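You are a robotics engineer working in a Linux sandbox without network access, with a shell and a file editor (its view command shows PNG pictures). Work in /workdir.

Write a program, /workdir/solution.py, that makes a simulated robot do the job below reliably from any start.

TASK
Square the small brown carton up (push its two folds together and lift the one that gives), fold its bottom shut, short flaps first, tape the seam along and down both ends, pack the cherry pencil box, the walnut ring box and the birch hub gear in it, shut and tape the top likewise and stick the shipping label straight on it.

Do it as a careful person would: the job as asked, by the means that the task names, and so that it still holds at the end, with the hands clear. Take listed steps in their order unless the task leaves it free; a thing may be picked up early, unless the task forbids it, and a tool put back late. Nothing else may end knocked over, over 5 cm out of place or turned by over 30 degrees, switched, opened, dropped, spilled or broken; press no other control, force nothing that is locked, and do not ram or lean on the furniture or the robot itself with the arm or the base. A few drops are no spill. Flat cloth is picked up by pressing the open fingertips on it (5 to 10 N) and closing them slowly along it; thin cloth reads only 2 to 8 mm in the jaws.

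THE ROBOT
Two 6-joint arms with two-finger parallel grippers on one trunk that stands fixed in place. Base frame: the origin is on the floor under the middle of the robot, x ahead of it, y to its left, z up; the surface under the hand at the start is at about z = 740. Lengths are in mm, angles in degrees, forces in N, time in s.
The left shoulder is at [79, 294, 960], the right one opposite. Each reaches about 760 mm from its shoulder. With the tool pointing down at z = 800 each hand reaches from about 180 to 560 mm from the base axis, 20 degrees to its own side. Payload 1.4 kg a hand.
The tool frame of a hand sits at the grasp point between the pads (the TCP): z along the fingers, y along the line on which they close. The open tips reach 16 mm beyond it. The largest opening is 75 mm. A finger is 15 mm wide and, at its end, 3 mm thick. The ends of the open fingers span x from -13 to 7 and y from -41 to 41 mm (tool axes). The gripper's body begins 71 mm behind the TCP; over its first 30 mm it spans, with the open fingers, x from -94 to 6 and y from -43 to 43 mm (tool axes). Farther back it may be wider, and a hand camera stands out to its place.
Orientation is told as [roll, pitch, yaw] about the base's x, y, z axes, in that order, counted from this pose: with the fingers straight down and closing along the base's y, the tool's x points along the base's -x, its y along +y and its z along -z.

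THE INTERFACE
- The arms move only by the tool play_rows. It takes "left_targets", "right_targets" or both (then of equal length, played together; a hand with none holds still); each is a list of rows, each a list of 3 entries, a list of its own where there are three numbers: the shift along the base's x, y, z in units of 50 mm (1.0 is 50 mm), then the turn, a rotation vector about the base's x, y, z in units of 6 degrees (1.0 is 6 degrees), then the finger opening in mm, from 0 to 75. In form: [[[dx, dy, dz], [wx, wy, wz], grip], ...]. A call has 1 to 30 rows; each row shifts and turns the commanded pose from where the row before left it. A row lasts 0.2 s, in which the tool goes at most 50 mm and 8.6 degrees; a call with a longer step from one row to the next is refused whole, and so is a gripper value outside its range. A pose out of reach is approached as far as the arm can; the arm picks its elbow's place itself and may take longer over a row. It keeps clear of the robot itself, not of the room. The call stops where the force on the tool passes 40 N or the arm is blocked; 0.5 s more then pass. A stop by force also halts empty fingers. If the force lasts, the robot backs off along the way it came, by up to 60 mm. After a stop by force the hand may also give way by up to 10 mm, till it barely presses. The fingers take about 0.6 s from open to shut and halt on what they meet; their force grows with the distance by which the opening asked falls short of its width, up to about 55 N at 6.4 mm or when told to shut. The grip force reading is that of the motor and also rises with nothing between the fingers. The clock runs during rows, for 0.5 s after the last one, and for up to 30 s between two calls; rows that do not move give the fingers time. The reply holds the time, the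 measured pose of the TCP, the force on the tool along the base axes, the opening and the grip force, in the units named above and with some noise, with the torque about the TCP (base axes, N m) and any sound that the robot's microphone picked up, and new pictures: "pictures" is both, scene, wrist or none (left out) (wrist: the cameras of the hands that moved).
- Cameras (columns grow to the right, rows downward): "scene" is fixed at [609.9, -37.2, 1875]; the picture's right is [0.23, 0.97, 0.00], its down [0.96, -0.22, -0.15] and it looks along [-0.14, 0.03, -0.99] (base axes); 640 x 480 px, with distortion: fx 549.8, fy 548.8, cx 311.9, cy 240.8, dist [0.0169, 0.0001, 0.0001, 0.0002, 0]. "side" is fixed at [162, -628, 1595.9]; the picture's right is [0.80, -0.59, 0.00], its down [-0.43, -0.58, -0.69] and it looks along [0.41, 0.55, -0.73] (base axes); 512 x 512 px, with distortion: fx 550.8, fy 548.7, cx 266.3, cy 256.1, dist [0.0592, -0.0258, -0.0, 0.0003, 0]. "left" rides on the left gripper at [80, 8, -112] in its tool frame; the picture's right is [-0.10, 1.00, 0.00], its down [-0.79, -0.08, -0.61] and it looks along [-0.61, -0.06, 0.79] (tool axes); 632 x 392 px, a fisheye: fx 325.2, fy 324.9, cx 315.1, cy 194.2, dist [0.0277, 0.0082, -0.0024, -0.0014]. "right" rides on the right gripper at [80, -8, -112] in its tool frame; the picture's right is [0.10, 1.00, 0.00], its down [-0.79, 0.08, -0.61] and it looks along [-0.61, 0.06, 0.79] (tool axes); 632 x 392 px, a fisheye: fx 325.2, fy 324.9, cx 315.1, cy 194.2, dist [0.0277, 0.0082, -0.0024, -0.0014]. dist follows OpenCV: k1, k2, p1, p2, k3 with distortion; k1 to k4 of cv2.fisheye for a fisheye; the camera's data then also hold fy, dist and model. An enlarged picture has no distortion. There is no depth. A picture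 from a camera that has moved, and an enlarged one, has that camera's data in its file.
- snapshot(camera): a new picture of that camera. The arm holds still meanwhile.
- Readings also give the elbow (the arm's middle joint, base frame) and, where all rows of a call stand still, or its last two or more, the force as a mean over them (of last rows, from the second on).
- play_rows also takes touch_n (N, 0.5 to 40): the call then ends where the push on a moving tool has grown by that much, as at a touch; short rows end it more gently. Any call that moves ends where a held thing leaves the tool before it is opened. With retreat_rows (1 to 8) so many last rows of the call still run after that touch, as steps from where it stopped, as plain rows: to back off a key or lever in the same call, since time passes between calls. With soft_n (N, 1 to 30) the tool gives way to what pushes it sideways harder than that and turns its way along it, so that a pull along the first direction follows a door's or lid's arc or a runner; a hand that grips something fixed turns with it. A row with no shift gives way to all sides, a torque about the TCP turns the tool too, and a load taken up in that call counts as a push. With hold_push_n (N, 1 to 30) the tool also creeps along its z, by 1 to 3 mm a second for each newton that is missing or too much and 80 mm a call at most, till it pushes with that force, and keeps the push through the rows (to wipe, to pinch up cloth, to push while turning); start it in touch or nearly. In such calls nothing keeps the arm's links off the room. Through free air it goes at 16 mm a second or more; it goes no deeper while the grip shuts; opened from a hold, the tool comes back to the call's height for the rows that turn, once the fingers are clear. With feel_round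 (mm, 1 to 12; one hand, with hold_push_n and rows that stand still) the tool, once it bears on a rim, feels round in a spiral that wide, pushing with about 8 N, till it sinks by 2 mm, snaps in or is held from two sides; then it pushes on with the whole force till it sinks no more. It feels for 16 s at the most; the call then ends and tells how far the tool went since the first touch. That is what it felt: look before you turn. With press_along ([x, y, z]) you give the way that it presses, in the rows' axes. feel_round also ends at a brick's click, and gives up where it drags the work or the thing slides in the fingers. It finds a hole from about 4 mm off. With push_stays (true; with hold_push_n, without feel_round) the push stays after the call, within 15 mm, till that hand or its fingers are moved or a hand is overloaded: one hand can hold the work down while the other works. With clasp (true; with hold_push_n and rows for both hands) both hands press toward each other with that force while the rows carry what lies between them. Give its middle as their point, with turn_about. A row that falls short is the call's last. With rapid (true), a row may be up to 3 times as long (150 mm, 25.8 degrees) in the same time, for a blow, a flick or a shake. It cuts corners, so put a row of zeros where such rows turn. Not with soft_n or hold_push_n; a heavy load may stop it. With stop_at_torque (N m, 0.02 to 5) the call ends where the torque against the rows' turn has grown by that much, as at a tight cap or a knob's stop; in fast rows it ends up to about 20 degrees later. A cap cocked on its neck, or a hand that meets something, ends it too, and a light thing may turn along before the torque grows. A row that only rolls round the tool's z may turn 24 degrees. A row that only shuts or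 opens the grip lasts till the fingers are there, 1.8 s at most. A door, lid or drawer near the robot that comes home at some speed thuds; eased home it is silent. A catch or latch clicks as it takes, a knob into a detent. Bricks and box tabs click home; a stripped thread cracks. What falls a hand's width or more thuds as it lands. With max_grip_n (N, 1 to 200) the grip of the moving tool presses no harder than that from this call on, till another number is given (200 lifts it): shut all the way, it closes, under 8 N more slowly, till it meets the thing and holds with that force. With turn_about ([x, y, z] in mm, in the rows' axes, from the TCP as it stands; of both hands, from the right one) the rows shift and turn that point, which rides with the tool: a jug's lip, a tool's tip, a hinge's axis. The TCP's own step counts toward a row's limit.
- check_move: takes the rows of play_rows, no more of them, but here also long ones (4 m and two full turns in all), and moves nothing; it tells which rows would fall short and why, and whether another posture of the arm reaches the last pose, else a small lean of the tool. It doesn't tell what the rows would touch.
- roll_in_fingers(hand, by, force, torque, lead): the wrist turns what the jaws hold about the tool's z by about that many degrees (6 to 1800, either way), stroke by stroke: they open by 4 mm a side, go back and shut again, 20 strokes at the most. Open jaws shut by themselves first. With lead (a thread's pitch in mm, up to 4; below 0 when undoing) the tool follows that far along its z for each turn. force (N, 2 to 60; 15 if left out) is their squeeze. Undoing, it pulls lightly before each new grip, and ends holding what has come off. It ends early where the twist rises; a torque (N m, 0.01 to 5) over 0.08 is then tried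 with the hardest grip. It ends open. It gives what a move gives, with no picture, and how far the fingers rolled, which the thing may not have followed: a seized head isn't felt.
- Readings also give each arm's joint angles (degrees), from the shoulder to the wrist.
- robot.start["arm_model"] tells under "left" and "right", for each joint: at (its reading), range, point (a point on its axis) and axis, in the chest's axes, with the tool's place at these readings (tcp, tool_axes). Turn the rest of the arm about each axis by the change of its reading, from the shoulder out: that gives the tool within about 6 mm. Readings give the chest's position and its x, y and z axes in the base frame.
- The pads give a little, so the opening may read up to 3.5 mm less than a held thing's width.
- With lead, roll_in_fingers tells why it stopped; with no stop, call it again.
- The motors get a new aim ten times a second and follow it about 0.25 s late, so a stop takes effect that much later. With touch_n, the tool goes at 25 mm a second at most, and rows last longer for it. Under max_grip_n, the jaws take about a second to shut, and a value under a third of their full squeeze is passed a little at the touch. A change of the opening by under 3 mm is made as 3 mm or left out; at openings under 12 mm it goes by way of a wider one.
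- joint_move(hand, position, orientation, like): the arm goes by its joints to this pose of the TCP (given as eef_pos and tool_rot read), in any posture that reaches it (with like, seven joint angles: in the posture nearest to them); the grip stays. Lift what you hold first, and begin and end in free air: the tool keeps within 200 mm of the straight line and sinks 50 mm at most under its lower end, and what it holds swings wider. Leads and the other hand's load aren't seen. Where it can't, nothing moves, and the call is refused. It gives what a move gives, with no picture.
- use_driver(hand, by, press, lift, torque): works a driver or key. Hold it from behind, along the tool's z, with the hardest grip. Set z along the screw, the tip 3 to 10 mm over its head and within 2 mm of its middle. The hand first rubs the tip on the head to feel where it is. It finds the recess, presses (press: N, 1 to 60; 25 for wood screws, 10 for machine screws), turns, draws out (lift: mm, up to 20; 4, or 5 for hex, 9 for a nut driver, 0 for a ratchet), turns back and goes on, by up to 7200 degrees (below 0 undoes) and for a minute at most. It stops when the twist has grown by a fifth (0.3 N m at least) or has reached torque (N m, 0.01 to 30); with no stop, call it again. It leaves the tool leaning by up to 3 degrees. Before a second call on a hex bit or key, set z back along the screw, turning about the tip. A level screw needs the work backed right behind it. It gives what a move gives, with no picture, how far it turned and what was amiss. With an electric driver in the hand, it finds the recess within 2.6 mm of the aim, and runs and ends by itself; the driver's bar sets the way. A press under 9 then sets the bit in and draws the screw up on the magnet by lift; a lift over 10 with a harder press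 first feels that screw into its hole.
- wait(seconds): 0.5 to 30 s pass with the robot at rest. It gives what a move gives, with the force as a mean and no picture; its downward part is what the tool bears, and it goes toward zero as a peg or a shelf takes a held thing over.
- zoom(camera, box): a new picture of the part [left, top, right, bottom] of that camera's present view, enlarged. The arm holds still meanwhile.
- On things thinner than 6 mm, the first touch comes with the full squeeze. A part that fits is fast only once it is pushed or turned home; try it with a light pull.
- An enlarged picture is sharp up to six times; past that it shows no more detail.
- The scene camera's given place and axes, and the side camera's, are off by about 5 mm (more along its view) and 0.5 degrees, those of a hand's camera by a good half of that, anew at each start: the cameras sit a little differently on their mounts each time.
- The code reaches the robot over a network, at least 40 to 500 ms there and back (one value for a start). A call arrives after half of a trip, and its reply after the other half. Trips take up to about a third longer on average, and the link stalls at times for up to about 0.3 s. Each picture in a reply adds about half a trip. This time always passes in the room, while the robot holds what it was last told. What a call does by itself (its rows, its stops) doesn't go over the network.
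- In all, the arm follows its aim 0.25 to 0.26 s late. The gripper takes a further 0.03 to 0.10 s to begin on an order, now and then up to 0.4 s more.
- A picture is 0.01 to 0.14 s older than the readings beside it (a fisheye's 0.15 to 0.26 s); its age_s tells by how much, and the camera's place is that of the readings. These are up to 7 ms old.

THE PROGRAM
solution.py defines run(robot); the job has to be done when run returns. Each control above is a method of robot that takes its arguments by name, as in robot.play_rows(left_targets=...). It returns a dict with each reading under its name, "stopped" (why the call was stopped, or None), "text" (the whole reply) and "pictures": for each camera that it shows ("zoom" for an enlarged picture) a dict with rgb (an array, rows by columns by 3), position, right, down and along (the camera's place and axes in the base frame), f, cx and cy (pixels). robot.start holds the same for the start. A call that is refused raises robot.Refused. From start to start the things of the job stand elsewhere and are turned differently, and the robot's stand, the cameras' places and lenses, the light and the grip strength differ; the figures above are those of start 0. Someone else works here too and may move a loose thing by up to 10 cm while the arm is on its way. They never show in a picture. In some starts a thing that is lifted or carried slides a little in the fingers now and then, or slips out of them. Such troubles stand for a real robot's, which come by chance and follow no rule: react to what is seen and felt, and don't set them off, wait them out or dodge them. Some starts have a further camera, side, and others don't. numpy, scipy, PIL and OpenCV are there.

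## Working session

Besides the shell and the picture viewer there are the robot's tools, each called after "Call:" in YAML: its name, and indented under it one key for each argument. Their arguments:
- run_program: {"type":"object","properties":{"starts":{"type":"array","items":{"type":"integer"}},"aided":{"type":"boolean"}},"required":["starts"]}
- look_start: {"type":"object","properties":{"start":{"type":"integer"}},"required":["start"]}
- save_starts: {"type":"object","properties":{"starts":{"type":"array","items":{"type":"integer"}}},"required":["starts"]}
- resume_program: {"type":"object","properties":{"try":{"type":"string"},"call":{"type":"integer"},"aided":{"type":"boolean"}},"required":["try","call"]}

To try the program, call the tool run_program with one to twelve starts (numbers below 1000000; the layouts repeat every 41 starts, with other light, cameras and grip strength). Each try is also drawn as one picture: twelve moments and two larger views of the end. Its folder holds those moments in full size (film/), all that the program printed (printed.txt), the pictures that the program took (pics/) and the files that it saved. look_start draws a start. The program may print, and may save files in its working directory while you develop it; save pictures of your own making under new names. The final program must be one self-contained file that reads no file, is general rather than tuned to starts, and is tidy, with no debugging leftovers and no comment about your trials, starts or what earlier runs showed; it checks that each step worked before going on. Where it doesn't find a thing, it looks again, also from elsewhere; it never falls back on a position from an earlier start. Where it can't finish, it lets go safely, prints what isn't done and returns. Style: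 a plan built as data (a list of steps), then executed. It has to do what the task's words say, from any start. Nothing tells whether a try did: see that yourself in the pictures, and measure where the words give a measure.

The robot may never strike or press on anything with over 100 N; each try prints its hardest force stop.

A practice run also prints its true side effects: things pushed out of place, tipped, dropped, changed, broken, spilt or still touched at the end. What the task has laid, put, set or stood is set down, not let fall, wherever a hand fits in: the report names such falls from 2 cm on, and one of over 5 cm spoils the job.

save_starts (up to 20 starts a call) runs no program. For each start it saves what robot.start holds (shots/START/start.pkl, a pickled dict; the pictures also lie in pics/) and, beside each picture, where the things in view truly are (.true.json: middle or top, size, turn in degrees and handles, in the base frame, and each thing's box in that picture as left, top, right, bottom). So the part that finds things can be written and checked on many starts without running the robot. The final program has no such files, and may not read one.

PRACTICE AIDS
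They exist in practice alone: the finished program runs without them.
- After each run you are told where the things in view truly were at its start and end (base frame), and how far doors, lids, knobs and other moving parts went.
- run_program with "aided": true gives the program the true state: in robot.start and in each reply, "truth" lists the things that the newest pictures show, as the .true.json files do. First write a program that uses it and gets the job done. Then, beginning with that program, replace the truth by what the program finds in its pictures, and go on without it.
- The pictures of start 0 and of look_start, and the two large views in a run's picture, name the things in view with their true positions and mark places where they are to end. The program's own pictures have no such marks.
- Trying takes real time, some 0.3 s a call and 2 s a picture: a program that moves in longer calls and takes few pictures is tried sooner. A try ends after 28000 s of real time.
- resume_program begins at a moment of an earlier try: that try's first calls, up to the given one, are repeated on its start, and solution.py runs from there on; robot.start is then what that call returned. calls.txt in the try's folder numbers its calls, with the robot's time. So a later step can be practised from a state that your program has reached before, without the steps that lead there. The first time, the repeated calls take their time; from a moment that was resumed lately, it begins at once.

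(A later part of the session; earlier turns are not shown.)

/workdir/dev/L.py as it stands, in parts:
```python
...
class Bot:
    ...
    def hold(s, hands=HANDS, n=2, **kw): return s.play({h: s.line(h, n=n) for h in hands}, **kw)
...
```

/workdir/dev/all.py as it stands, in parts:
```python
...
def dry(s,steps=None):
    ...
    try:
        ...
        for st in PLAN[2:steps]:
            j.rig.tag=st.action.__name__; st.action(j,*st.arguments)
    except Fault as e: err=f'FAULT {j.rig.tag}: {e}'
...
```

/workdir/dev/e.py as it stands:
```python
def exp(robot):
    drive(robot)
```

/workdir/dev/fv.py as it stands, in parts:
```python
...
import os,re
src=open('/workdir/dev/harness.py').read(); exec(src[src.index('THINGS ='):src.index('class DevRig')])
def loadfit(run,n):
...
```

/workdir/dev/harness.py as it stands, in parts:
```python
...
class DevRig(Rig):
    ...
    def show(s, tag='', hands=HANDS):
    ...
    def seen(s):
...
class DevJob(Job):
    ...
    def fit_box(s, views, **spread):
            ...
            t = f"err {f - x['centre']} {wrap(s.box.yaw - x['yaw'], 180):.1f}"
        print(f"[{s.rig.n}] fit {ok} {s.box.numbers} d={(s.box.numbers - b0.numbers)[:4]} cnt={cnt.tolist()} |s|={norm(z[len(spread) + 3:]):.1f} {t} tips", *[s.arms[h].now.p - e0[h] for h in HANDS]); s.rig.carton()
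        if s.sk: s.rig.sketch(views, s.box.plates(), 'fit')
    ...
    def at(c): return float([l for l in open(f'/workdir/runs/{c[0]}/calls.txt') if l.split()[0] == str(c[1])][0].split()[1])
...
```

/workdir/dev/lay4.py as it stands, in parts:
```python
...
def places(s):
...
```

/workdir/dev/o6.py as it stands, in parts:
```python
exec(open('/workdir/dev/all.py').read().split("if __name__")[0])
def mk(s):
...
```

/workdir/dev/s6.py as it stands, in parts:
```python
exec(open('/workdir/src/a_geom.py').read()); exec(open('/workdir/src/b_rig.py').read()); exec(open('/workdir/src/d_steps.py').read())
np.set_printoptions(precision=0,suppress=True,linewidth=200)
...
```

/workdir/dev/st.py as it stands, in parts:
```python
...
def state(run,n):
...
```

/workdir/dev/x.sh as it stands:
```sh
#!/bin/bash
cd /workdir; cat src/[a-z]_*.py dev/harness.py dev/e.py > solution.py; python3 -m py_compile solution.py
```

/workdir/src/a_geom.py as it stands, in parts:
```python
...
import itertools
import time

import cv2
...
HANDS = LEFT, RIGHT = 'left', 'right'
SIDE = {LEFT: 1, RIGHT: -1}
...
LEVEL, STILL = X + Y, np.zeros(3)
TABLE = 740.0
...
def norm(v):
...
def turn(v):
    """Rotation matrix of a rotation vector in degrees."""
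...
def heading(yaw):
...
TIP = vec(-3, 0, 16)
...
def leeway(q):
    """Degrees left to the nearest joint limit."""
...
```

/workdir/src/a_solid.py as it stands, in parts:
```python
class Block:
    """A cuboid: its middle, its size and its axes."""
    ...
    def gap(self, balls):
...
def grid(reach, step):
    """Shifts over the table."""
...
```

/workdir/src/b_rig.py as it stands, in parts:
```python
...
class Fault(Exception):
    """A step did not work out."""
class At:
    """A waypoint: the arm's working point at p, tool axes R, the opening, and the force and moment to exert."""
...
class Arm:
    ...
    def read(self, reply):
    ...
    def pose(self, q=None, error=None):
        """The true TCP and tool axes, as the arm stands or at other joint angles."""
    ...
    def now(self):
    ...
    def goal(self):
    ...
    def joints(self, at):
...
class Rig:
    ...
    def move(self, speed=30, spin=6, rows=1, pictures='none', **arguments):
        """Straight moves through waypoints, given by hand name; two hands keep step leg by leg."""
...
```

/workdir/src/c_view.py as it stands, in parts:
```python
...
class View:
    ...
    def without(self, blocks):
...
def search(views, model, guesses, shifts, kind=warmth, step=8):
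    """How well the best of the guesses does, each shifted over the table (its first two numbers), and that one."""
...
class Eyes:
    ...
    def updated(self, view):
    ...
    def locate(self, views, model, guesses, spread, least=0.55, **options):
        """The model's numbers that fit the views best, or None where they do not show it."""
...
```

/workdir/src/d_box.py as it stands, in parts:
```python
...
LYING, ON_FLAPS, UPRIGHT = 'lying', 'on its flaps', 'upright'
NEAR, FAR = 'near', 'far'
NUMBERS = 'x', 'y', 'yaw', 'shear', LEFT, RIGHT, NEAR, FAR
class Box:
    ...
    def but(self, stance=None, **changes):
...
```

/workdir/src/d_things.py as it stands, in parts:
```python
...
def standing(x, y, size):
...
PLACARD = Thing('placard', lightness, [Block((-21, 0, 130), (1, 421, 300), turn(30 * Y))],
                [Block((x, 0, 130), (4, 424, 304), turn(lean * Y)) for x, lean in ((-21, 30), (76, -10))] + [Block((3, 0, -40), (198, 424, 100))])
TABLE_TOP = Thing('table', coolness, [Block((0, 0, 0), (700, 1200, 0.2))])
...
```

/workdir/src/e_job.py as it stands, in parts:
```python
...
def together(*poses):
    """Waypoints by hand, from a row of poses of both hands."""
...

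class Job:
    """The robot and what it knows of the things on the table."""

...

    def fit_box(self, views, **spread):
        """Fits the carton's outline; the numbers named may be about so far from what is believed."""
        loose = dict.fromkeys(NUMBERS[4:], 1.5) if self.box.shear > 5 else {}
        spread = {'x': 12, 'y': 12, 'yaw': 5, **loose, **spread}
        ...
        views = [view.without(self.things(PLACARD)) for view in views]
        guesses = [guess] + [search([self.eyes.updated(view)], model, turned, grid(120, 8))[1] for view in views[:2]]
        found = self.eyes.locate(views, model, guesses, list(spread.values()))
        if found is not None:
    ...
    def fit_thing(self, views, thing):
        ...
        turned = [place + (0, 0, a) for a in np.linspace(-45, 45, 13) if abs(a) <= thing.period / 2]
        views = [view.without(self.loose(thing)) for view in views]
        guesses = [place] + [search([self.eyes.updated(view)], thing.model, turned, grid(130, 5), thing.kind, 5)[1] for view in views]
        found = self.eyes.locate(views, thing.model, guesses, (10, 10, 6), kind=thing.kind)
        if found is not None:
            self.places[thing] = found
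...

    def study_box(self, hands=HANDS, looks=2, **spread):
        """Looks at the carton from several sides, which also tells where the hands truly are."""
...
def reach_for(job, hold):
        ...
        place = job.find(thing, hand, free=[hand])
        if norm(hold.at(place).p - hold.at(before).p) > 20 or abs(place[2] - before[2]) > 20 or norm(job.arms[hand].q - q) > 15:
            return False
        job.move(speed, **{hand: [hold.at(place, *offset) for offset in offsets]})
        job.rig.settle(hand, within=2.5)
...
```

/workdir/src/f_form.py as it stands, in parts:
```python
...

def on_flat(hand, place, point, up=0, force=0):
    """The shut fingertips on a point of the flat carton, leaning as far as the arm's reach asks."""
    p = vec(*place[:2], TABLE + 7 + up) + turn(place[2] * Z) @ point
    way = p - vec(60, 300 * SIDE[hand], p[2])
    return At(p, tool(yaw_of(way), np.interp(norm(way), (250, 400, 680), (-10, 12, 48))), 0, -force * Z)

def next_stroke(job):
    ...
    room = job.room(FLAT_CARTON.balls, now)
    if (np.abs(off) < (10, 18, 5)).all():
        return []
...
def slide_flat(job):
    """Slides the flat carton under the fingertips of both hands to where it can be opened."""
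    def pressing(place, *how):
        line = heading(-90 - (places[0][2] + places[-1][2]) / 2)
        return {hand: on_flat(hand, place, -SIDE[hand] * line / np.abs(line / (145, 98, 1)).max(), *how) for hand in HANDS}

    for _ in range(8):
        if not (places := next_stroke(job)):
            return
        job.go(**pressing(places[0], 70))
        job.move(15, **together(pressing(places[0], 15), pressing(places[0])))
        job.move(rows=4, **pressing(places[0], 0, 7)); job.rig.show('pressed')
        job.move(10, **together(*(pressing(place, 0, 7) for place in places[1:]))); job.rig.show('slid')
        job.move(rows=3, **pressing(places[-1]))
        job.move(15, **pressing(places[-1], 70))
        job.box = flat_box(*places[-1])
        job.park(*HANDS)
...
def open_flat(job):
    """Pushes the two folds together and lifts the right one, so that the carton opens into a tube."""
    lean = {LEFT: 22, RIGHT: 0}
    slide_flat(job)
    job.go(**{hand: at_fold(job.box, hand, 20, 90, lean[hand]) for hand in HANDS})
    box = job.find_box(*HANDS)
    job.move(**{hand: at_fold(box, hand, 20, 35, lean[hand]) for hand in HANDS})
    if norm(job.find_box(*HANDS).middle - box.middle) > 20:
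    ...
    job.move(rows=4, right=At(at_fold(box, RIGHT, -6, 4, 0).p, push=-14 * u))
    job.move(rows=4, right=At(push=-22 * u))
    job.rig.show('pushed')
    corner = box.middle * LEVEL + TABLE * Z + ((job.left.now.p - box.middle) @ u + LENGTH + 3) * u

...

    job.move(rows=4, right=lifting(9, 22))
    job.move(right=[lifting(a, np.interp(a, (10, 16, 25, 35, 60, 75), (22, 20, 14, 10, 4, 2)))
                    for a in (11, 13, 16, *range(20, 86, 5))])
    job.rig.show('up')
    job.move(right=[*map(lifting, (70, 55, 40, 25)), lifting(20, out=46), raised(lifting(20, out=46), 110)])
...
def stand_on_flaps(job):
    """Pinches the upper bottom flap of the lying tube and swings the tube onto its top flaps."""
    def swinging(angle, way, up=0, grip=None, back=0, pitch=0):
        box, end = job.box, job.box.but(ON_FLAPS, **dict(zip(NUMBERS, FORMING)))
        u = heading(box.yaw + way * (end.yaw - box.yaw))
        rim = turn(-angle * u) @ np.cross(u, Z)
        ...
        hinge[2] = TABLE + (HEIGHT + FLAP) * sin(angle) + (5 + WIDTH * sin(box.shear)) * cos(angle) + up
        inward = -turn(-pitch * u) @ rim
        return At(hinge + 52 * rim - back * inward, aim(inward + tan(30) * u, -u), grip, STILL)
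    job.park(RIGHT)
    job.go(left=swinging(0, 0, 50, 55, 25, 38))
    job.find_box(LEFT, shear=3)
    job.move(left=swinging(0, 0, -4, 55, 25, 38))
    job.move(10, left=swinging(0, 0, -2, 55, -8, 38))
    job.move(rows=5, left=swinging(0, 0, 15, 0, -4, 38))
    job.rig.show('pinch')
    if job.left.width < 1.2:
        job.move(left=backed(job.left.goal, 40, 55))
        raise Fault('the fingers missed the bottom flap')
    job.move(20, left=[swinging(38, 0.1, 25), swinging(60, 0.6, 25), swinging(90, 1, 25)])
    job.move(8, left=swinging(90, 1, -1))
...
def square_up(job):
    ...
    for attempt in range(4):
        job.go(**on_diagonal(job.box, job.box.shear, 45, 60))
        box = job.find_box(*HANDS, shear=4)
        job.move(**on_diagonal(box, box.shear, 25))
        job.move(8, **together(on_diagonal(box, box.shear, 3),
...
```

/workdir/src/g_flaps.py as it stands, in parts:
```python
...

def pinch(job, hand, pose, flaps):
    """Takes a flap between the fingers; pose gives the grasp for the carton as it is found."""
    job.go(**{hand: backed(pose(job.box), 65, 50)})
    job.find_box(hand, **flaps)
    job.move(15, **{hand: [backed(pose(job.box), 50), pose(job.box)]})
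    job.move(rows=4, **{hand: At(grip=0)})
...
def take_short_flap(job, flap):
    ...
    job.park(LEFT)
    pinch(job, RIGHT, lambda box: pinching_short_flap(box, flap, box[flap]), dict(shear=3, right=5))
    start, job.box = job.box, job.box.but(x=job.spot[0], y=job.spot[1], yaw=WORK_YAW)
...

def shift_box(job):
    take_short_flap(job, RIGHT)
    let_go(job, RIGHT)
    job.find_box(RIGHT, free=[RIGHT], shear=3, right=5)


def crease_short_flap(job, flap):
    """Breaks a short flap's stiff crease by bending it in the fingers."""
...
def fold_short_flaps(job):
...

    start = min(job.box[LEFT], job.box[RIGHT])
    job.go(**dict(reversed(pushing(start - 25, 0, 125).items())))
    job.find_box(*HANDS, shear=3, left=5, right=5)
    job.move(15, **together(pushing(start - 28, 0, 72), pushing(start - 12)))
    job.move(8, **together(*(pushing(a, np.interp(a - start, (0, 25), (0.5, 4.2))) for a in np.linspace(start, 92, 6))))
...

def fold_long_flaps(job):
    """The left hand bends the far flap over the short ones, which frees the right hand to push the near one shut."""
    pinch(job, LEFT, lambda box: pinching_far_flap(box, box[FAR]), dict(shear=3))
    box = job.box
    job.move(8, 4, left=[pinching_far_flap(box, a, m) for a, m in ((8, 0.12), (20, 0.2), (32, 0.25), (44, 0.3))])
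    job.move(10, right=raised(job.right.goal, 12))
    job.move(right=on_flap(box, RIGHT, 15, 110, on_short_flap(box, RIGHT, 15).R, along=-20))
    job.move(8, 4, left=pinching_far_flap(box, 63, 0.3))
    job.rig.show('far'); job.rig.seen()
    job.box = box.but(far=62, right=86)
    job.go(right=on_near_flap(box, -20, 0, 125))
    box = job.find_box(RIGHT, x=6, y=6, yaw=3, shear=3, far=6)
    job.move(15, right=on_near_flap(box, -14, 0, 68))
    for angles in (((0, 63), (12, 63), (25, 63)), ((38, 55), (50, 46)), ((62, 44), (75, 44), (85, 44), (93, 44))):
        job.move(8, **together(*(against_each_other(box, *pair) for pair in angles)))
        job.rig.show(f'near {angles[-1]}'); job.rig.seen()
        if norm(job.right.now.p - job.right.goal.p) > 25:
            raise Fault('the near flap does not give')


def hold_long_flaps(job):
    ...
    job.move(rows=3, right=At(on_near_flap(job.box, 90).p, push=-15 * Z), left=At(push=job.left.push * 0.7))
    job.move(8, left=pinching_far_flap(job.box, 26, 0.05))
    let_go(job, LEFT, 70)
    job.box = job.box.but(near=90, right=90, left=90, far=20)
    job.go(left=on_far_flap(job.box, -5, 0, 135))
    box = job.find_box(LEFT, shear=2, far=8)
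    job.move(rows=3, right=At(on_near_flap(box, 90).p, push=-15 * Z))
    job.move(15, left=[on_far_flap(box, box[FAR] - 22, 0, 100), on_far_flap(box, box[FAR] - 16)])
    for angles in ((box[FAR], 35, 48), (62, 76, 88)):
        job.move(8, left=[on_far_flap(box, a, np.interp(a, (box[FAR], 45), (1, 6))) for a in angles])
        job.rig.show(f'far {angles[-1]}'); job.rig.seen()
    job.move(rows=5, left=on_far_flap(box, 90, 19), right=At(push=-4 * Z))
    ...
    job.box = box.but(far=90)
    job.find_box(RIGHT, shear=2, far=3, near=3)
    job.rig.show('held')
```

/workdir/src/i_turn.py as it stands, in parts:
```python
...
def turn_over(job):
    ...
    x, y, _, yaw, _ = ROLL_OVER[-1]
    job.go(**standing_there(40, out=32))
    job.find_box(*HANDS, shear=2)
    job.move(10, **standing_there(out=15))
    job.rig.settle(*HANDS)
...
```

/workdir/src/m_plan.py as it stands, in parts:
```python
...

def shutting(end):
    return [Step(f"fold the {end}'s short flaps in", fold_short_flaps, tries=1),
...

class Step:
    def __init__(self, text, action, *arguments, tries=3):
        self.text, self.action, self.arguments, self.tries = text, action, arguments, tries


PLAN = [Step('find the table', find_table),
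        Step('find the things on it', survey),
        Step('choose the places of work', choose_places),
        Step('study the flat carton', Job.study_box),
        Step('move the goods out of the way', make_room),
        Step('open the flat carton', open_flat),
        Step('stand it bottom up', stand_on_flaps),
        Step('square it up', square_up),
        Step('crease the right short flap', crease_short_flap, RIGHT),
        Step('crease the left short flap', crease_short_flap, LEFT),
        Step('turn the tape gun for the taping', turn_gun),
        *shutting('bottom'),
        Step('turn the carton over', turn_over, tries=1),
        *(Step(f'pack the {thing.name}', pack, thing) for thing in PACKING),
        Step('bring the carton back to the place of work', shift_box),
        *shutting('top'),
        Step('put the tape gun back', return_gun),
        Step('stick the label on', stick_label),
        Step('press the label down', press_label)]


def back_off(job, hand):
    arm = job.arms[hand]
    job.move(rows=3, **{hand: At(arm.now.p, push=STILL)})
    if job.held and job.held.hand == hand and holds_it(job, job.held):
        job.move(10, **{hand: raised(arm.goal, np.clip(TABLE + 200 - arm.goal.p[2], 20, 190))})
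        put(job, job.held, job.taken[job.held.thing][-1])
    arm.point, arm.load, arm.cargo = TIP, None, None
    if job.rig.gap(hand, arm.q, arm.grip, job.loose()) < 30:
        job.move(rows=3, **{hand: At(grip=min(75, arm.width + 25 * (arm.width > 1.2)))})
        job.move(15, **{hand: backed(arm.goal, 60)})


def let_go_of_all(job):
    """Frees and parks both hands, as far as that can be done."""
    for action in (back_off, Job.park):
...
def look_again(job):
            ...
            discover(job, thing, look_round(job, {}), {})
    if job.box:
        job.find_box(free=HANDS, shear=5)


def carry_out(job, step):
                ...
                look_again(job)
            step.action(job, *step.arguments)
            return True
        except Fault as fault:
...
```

View /workdir/dev/t.png

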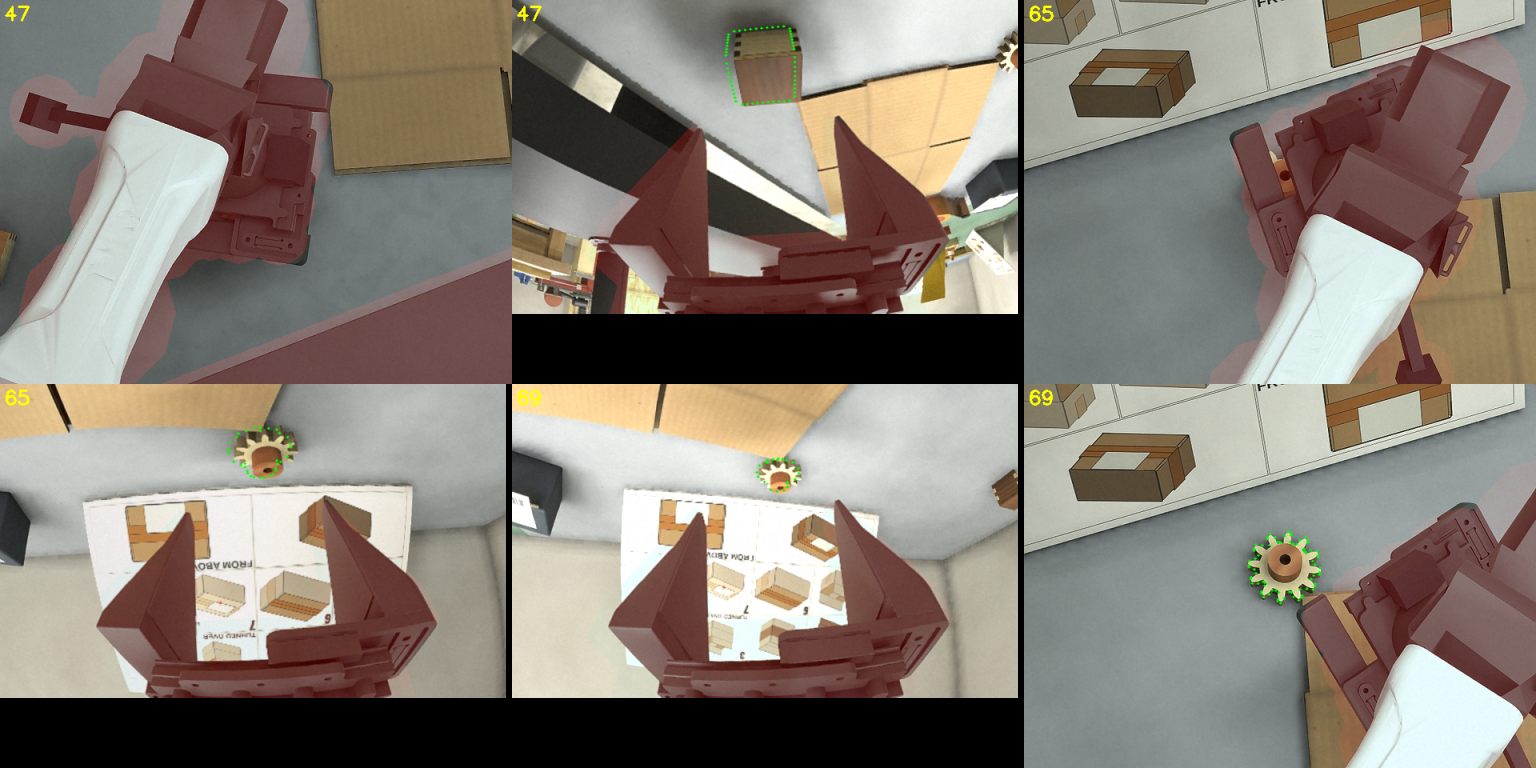

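```bash
cd /workdir && cp -r src src_bak3 && python3 - <<'E'
def sub(fn,*pairs):
    s=open(fn).read()
    for a,b in zip(pairs[::2],pairs[1::2]):
        assert s.count(a)==1,(fn,a,s.count(a)); s=s.replace(a,b)
    open(fn,'w').write(s)
sub('src/d_things.py',"Block((3, 0, -40), (198, 424, 100))","standing(3, 0, (198, 424, 10))")
sub('src/e_job.py',
'''    def fit_box(self, views, **spread):
        """Fits the carton's outline; the numbers named may be about so far from what is believed."""
''','''    def fit_box(self, views, states=({},), **spread):
        """Fits the carton's outline, in one of these states; the numbers named may be about so far from what is believed."""
''',
'''        guesses = [guess] + [search([self.eyes.updated(view)], model, turned, grid(120, 8))[1] for view in views[:2]]
''','''        places = distinct([guess] + [search([self.eyes.updated(view)], model, turned, grid(120, 8))[1] for view in views[:2]])
        guesses = [[state.get(name, value) for name, value in zip(spread, place)] for place in places for state in states]
''',
'''        views = [view.without(self.loose(thing)) for view in views]
''','''        views = [view.without(self.loose(thing, PLACARD)) for view in views]
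''',
'''        found = self.eyes.locate(views, thing.model, guesses, (10, 10, 6), kind=thing.kind)
''','''        found = self.eyes.locate(views, thing.model, distinct(guesses, 6), (10, 10, 6), kind=thing.kind)
''',
'''class Job:
''','''def distinct(places, apart=12):
    return [place for k, place in enumerate(places) if all(norm(place - other) > apart for other in places[:k])]


class Job:
''',
'''    def study_box(''','''    def approach(self, poses, **spread):
        """Brings hands to their poses at the carton and looks from there; goes again if it is not where it was."""
        for _ in range(3):
            goals = poses(self.box)
            self.go(**goals)
            again = poses(self.find_box(*goals, **spread))
            if all(norm(again[hand].p - goals[hand].p) < 30 for hand in goals):
                return self.box
        raise Fault('the carton does not stay where it is')

    def study_box(''',
'''        if norm(hold.at(place).p - hold.at(before).p) > 20 or abs(place[2] - before[2]) > 20 or norm(job.arms[hand].q - q) > 15:
            return False
''','''        if norm(hold.at(place).p - hold.at(before).p) > 20 or abs(place[2] - before[2]) > 20:
            return False
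        if norm(job.arms[hand].q - q) > 15:
            job.go(**{hand: hold.at(place, 25, 70)})
            job.move(15, **{hand: hold.at(place, 25, 10)})
''')
sub('src/f_form.py',
'''def on_flat(hand, place, point, up=0, force=0):''','''def on_flat(hand, place, point, up=0, push=STILL):''',
"TABLE + 7 + up)","TABLE + 10 + up)",
"(-10, 12, 48))), 0, -force * Z)","(-10, 12, 48))), 0, push)",
"(10, 18, 5)","(11, 20, 6)",
'''    def pressing(place, *how):
        line = heading(-90 - (places[0][2] + places[-1][2]) / 2)
        return {hand: on_flat(hand, place, -SIDE[hand] * line / np.abs(line / (145, 98, 1)).max(), *how) for hand in HANDS}

    for _ in range(8):
        if not (places := next_stroke(job)):
            return
        job.go(**pressing(places[0], 70))
        job.move(15, **together(pressing(places[0], 15), pressing(places[0])))
        job.move(rows=4, **pressing(places[0], 0, 7)); job.rig.show('pressed')
        job.move(10, **together(*(pressing(place, 0, 7) for place in places[1:]))); job.rig.show('slid')
        job.move(rows=3, **pressing(places[-1]))
        job.move(15, **pressing(places[-1], 70))
''','''    def touching(place, *how):
        line = heading(-90 - (places[0][2] + places[-1][2]) / 2)
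        return {hand: on_flat(hand, place, -SIDE[hand] * line / np.abs(line / (145, 98, 1)).max(), *how) for hand in HANDS}

    def dragging(before, place):
        ways = {hand: at.p - touching(before)[hand].p for hand, at in touching(place).items()}
        return {hand: At(at.p, at.R, push=4 * ways[hand] / max(norm(ways[hand]), 2) - 7 * Z) for hand, at in touching(place).items()}

    for _ in range(8):
        if not (places := next_stroke(job)):
            return
        if norm(job.approach(lambda box: touching(box.numbers[:3], 70)).numbers[:3] - places[0]) > 12:
            continue
        job.move(15, **together(touching(places[0], 15), touching(places[0])))
        job.move(rows=4, **touching(places[0], 0, -7 * Z)); job.rig.show('pressed')
        job.move(10, **together(*map(dragging, places, places[1:]))); job.rig.show('slid')
        for _ in range(2):
            lags = {hand: (at.p - job.arms[hand].now.p) * LEVEL for hand, at in touching(places[-1]).items()}
            if max(map(norm, lags.values())) > 6:
                job.move(10, **{hand: At(job.arms[hand].goal.p + np.clip(lag, -20, 20)) for hand, lag in lags.items()}); job.rig.show('more')
        job.move(rows=3, **touching(places[-1]))
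        job.move(15, **touching(places[-1], 70))
''',
'''    lean = {LEFT: 22, RIGHT: 0}
    slide_flat(job)
    job.go(**{hand: at_fold(job.box, hand, 20, 90, lean[hand]) for hand in HANDS})
    box = job.find_box(*HANDS)
''','''    lean = {LEFT: 30, RIGHT: 0}
    slide_flat(job)
    box = job.approach(lambda box: {hand: at_fold(box, hand, 20, 90, lean[hand]) for hand in HANDS})
''',
'''    job.move(rows=4, right=At(push=-22 * u))
    job.rig.show('pushed')
''','''    job.rig.show('pushed')
''',
'''    job.move(rows=4, right=lifting(9, 22))
    job.move(right=[lifting(a, np.interp(a, (10, 16, 25, 35, 60, 75), (22, 20, 14, 10, 4, 2)))
                    for a in (11, 13, 16, *range(20, 86, 5))])
''','''    job.move(right=[At(push=-force * u) for force in (17, 20, 22, 22)]
             + [lifting(a, np.interp(a, (10, 16, 25, 35, 60, 75), (22, 20, 14, 10, 4, 2))) for a in (3, 5, 7, 9, 11, 13, 16, *range(20, 86, 5))])
''',
'''    def swinging(angle, way, up=0, grip=None, back=0, pitch=0):
        box, end = job.box, job.box.but(ON_FLAPS, **dict(zip(NUMBERS, FORMING)))
''','''    def swinging(angle, way, up=0, grip=None, back=0):
        box, end = job.box, job.box.but(ON_FLAPS, **dict(zip(NUMBERS, FORMING)))
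''',
"inward = -turn(-pitch * u) @ rim","inward = -turn(-max(45 - angle, 0) * u) @ rim",
'''    job.go(left=swinging(0, 0, 50, 55, 25, 38))
    job.find_box(LEFT, shear=3)
    job.move(left=swinging(0, 0, -4, 55, 25, 38))
    job.move(10, left=swinging(0, 0, -2, 55, -8, 38))
    job.move(rows=5, left=swinging(0, 0, 15, 0, -4, 38))
''','''    job.approach(lambda box: {LEFT: swinging(0, 0, 50, 54, 22)}, shear=3)
    job.move(left=swinging(0, 0, -6, 54, 22))
    job.move(10, left=swinging(0, 0, -2, 54, -8))
    job.move(rows=5, left=swinging(0, 0, 18, 0, -4))
''',
'''        job.move(left=backed(job.left.goal, 40, 55))
''','',
"swinging(38, 0.1, 25), swinging(60, 0.6, 25)","swinging(45, 0.1, 25), swinging(62, 0.6, 25)",
'''        job.go(**on_diagonal(job.box, job.box.shear, 45, 60))
        box = job.find_box(*HANDS, shear=4)
''','''        box = job.approach(lambda box: on_diagonal(box, box.shear, 45, 60), shear=4)
''')
sub('src/i_turn.py','''    job.go(**standing_there(40, out=32))
    job.find_box(*HANDS, shear=2)
''','''    job.approach(lambda box: standing_there(40, out=32), shear=2)
''')
sub('src/g_flaps.py',
'''def pinch(job, hand, pose, flaps):''','''def pinch(job, hand, pose, **spread):''',
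'''    job.go(**{hand: backed(pose(job.box), 65, 50)})
    job.find_box(hand, **flaps)
''','''    job.approach(lambda box: {hand: backed(pose(box), 65, 50)}, **spread)
''',
"dict(shear=3, right=5))","shear=3, right=5)",
'''def shift_box(job):
    take_short_flap(job, RIGHT)
    let_go(job, RIGHT)
    job.find_box(RIGHT, free=[RIGHT], shear=3, right=5)
''','''def shift_box(job):
    """Brings the open carton to its place of work, unless it is there."""
    if job.box[RIGHT] < 35 and (np.abs(job.box.numbers[:3] - (*job.spot, WORK_YAW - 2)) > (20, 22, 7)).any():
        take_short_flap(job, RIGHT)
        let_go(job, RIGHT)
        job.find_box(RIGHT, free=[RIGHT], shear=3, right=5)
''',
'''    start = min(job.box[LEFT], job.box[RIGHT])
    job.go(**dict(reversed(pushing(start - 25, 0, 125).items())))
    job.find_box(*HANDS, shear=3, left=5, right=5)
''','''    if job.box[FAR] > 18:
        return
    start = min(job.box[LEFT], job.box[RIGHT])
    job.approach(lambda box: dict(reversed(pushing(start - 25, 0, 125).items())), shear=3, left=5, right=5)
''',
'''def fold_long_flaps(job):
    """The left hand bends the far flap over the short ones, which frees the right hand to push the near one shut."""
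    pinch(job, LEFT, lambda box: pinching_far_flap(box, box[FAR]), dict(shear=3))
    box = job.box
    job.move(8, 4, left=[pinching_far_flap(box, a, m) for a, m in ((8, 0.12), (20, 0.2), (32, 0.25), (44, 0.3))])
    job.move(10, right=raised(job.right.goal, 12))
    job.move(right=on_flap(box, RIGHT, 15, 110, on_short_flap(box, RIGHT, 15).R, along=-20))
    job.move(8, 4, left=pinching_far_flap(box, 63, 0.3))
    job.rig.show('far'); job.rig.seen()
    job.box = box.but(far=62, right=86)
    job.go(right=on_near_flap(box, -20, 0, 125))
    box = job.find_box(RIGHT, x=6, y=6, yaw=3, shear=3, far=6)
    job.move(15, right=on_near_flap(box, -14, 0, 68))
    for angles in (((0, 63), (12, 63), (25, 63)), ((38, 55), (50, 46)), ((62, 44), (75, 44), (85, 44), (93, 44))):
        job.move(8, **together(*(against_each_other(box, *pair) for pair in angles)))
        job.rig.show(f'near {angles[-1]}'); job.rig.seen()
        if norm(job.right.now.p - job.right.goal.p) > 25:
            raise Fault('the near flap does not give')
''','''def trap_short_flaps(job):
    """The left hand bends the far flap over the short ones, which frees the right hand."""
    pinch(job, LEFT, lambda box: pinching_far_flap(box, box[FAR]), shear=3, far=4)
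    box = job.box
    if box[FAR] < 18:
        job.move(8, 4, left=[pinching_far_flap(box, a, m) for a, m in ((10, 0.12), (20, 0.2), (32, 0.25), (44, 0.3))])
        job.move(10, right=raised(job.right.goal, 12))
        job.move(right=on_flap(box, RIGHT, 15, 110, on_short_flap(box, RIGHT, 15).R, along=-20))
    job.move(8, 4, left=pinching_far_flap(box, 63, 0.3))
    job.rig.show('far'); job.rig.seen()
    job.box = box.but(far=62, right=88)


def fold_near_flap(job):
    start = max(job.box[NEAR], 0)
    job.go(right=on_near_flap(job.box, start - 20, 0, 125))
    box = job.find_box(RIGHT, x=6, y=6, yaw=3, shear=3, near=4, far=6)
    job.move(15, right=on_near_flap(box, start - 14, 0, 68))
    for angles in np.split(np.linspace(start, 93, 9), (3, 5)):
        job.move(8, **together(*(against_each_other(box, a, np.interp(a, (35, 62), (63, 44))) for a in angles)))
        job.rig.show(f'near {angles[-1]}'); job.rig.seen()
        if norm(job.right.now.p - job.right.goal.p) > 25:
            raise Fault('the near flap does not give')
''',
'''    job.move(8, left=pinching_far_flap(job.box, 26, 0.05))
''','''    job.move(8, left=pinching_far_flap(job.box, 30, 0.05))
''',
"left=90, far=20)","left=90, far=30)",
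'''    job.go(left=on_far_flap(job.box, -5, 0, 135))
    box = job.find_box(LEFT, shear=2, far=8)
''','''    job.go(left=on_far_flap(job.box, 0, 0, 135))
    box = job.find_box(LEFT, states=({}, {NEAR: 15}), shear=2, far=10, near=4)
    if box[NEAR] < 70:
        raise Fault('the near flap is not shut')
''',
'''    for angles in ((box[FAR], 35, 48), (62, 76, 88)):
        job.move(8, left=[on_far_flap(box, a, np.interp(a, (box[FAR], 45), (1, 6))) for a in angles])
''','''    for angles in np.split(np.linspace(box[FAR], 88, 6), 2):
        job.move(8, left=[on_far_flap(box, a, np.interp(a - box[FAR], (0, 20), (1, 6))) for a in angles])
''',
'''    job.find_box(RIGHT, shear=2, far=3, near=3)
    job.rig.show('held')
''','''    box = job.find_box(RIGHT, states=({}, {NEAR: 45}, {FAR: 45}), shear=2, far=3, near=3)
    job.rig.show('held')
    if min(box[NEAR], box[FAR]) < 75:
        raise Fault('the left hand does not hold both long flaps')
''')
s=open('src/m_plan.py').read()
a=s.index('def shutting(end):'); b=s.index('def let_go_of_all')
s=s[:a]+'''class Step:
    """Actions that are tried again from the first if one of them fails."""

    def __init__(self, text, *actions, tries=3):
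        self.text, self.actions, self.tries = text, actions, tries


def shutting(end):
    return [Step(f'fold the {end} shut, short flaps first, and take the tape gun',
                 shift_box, fold_short_flaps, trap_short_flaps, fold_near_flap, hold_long_flaps, take_gun),
            Step(f"tape the {end}'s seam along and down both ends", tape_right_end, tape_left_end, tries=1),
            Step('lay the tape gun down', lay_gun_down)]


PLAN = [Step('find the table', find_table),
        Step('find the things on it', survey),
        Step('choose the places of work', choose_places, Job.study_box),
        Step('move the goods out of the way', make_room),
        Step('open the flat carton', open_flat, tries=5),
        Step('stand it bottom up', stand_on_flaps),
        Step('square it up', square_up),
        *(Step(f'crease the {flap} short flap', partial(crease_short_flap, flap=flap)) for flap in (RIGHT, LEFT)),
        Step('turn the tape gun for the taping', turn_gun),
        *shutting('bottom'),
        Step('turn the carton over', turn_over, tries=1),
        *(Step(f'pack the {thing.name}', partial(pack, thing=thing)) for thing in PACKING),
        *shutting('top'),
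        Step('put the tape gun back', return_gun),
        Step('stick the label on', stick_label),
        Step('press the label down', press_label)]

LET_GO = [dict(zip(NUMBERS[4:], angles)) for angles in            # how the flaps come to rest when the shutting is broken off
          ((24, 24, 0, 0), (55, 55, 0, 0), (88, 55, 0, 0), (88, 86, 0, 30), (88, 88, 25, 33), (88, 88, 48, 33), (88, 88, 48, 48))]


def back_off(job, hand):
    """Lets go and draws the hand clear; what it carries is put back."""
    arm = job.arms[hand]
    job.move(rows=3, **{hand: At(arm.now.p, push=STILL)})
    if job.held and job.held.hand == hand and holds_it(job, job.held):
        job.move(10, **{hand: raised(arm.goal, np.clip(TABLE + 200 - arm.goal.p[2], 20, 190))})
        put(job, job.held, job.taken[job.held.thing][-1])
    arm.point, arm.load, arm.cargo = TIP, None, None
    if job.rig.gap(hand, arm.q, arm.grip, job.loose()) < 30:
        job.move(rows=3, **{hand: At(grip=min(75, arm.width + 25 * (arm.width > 1.2)))})
        ways = [raised(backed(arm.goal, back), up) for back, up in ((60, 0), (45, 25), (25, 50), (0, 60))]
        spare = [min(arm.leeway(at), job.rig.gap(hand, arm.joints(at), arm.grip, []) - 20, 0) for at in ways]
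        job.move(15, **{hand: ways[np.argmax(spare)]})


'''+s[b:]
s=s.replace('''    if job.box:
        job.find_box(free=HANDS, shear=5)
''','''    if job.box and job.box.shear > 70 and job.box[RIGHT] > 10:
        job.study_box(looks=1, states=[{}, *LET_GO], shear=4, **dict.fromkeys(NUMBERS[4:], 8))
    elif job.box:
        job.find_box(free=HANDS, shear=5)
''').replace('''            step.action(job, *step.arguments)
''','''            for action in step.actions:
                action(job)
''')
open('src/m_plan.py','w').write(s)
sub('src/a_geom.py',"import time\n","from functools import partial\n")
sub('dev/harness.py',"{norm(z[len(spread) + 3:]):.1f} {t} tips\", *[s.arms[h].now.p - e0[h] for h in HANDS])","{norm(z[len(spread) + 3:]):.1f} {t}\")")
sub('dev/all.py',"j.rig.tag=st.action.__name__; st.action(j,*st.arguments)","for a in st.actions: j.rig.tag=getattr(a,'func',a).__name__; a(j)")
E
grep -n "time\." src/*.py | head; python3 dev/all.py 2>&1 | cut -c1-230
```

```text
 0 [435, -20][432, -55] ringL[280,360,0] tapeR[404,-488,30] |  
 1 [410, 0][402, -60] hubL[420,320,0] tapeR[340,-459,26] | turn_over ltrunk=11 
 2 [425, 40][437, -35] hubL[520,280,0] tapeR[462,-453,40] | open_flat r:labe=-10 | turn_over r:labe=4 
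 3 [435, -20][432, -55] pencL[420,320,0] ringL[420,420,0] hubL[520,420,0] tapeR[370,-521,22] |  
 4 [435, -100][432, -55] pencL[420,320,0] ringL[560,380,0] hubL[420,420,0] tapeR[438,-564,26] | make_room l:wall=6 
 5 [430, -40][432, -55] pencL[420,320,0] hubL[540,400,0] ringL[280,380,0] tapeR[418,-562,30] | make_room l:wall=8 | pack l:wall=8 
 6 [435, -100][432, -55] hubL[420,340,0] pencL[460,440,0] tapeR[512,-533,38] | make_room l:wall=5 | pack l:wall=7 
 7 [435, 40][432, -55] pencL[340,320,0] hubL[480,320,0] tapeR[399,-502,28] | turn_over r:labe=5 
 8 [435, 20][432, -55] ringL[420,320,0] tapeR[481,-420,44] |  
 9 [435, -100][432, -55] ringL[460,300,0] hubL[480,400,0] tapeR[335,-524,16] |  
10 [435, 20][432, -55] tapeR[531,-517,36] |  
11 [435, -100][432, -55] ringL[420,320,0] pencL[320,320,-90] tapeR[424,-565,26] |  
12 [420, -100][422, -55] hubL[440,320,0] ringL[420,420,0] tapeR[359,-464,52] | turn_gun r:labe=-9 | return_gun r:labe=-9 | stick_label r:tape=-3 
13 [430, -50][432, -55]  | make_room lJ4=-23 FAULT make_room: reach
14 [435, -100][432, -55] pencL[420,320,0] hubL[560,320,30] tapeR[426,-591,22] |  
15 [440, 30][432, -55] ringL[500,360,0] tapeR[485,-485,38] | turn_gun r:labe=-13 | turn_over r:labe=4 | return_gun r:labe=-13 
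16 [435, -70][432, -55] ringL[440,320,0] hubL[440,420,0] tapeR[357,-563,17] | turn_gun r:labe=1 | return_gun r:labe=1 
17 [435, -60][432, -55] pencL[420,320,0] hubL[420,420,0] ringL[520,420,0] tapeR[418,-577,22] |  
18 [435, 40][432, -55] tapeR[488,-428,41] | turn_gun r:labe=5 | return_gun r:labe=5 
19 [430, -90][432, -55] ringL[460,400,0] tapeR[342,-527,18] |  
20 [435, -40][432, -55] hubL[460,420,0] tapeR[339,-503,22] | make_room l:penc=8 
21 [435, -100][432, -55] pencL[420,320,0] ringL[420,420,0] hubL[480,220,0] tapeR[417,-465,34] | return_gun rtrunk=10 
22 [435, -20][432, -55] ringL[400,280,0] tapeR[435,-466,32] |  
23 [410, 0][402, -60] ringL[460,300,0] hubL[520,400,0] tapeR[429,-462,32] | turn_over ltrunk=11 
24 [435, 0][432, -55] pencL[400,340,60] hubL[320,380,-30] tapeR[387,-447,32] | pack l:penc=8 
25 [410, -10][402, -55] hubL[360,360,0] tapeR[329,-342,42] | stand_on_flaps C:plac=6 | crease_short_flap C:plac=9 | turn_gun C:plac=9 | fold_short_flaps C:plac=9 | trap_short_flaps C:plac=9 | fold_near_flap C:plac=9 | hold_long_fl
26 [435, 20][432, -55] hubL[340,280,0] ringL[460,440,0] tapeR[491,-528,36] | turn_over r:labe=6 
27 [435, -70][432, -55] ringL[420,400,0] hubL[520,380,0] tapeR[505,-559,32] | make_room l:ring=7 l:penc=8 
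28 [430, -100][422, -55] pencL[420,320,0] ringL[280,260,0] hubL[480,220,0] tapeR[342,-545,14] |  
29 [430, 40][417, -35] ringL[420,340,0] pencL[520,320,-90] tapeR[392,-477,28] | open_flat r:labe=5 | turn_over r:labe=4 
30 [435, -60][432, -55] hubL[480,380,0] ringL[520,280,0] tapeR[541,-531,36] |  
31 [435, 20][432, -55] hubL[420,320,0] tapeR[384,-466,30] | turn_over r:labe=5 
32 [430, -10][432, -55] hubL[420,300,0] tapeR[399,-474,32] |  
33 [410, 40][402, -55] ringR[240,220,0] ringL[420,340,0] pencL[520,320,-90] tapeR[307,-523,10] | make_room l:wall=6 | stand_on_flaps C:penc=8 | turn_gun r:labe=-11 | turn_over ltrunk=11 | return_gun r:labe=-11 | stick_label r:tape
34 [435, -10][432, -55] hubL[380,300,0] tapeR[382,-419,34] | return_gun rtrunk=9 
35 [435, -100][432, -55] pencL[380,320,-60] hubR[500,240,60] tapeR[545,-561,34] |  
36 [435, -100][432, -55] pencL[420,340,-30] ringL[480,420,0] tapeR[492,-568,28] |  
37 [435, -100][432, -55] tapeR[507,-541,32] |  
38 [435, -100][432, -55] pencL[420,320,0] ringL[280,260,0] hubL[480,220,0] tapeR[454,-628,20] |  
39 [435, -100][432, -55] pencL[420,320,0] ringL[420,420,0] hubL[480,220,0] tapeR[517,-599,28] |  
```

```bash
cd /workdir && dev/x.sh
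```

```text
(no output)
```

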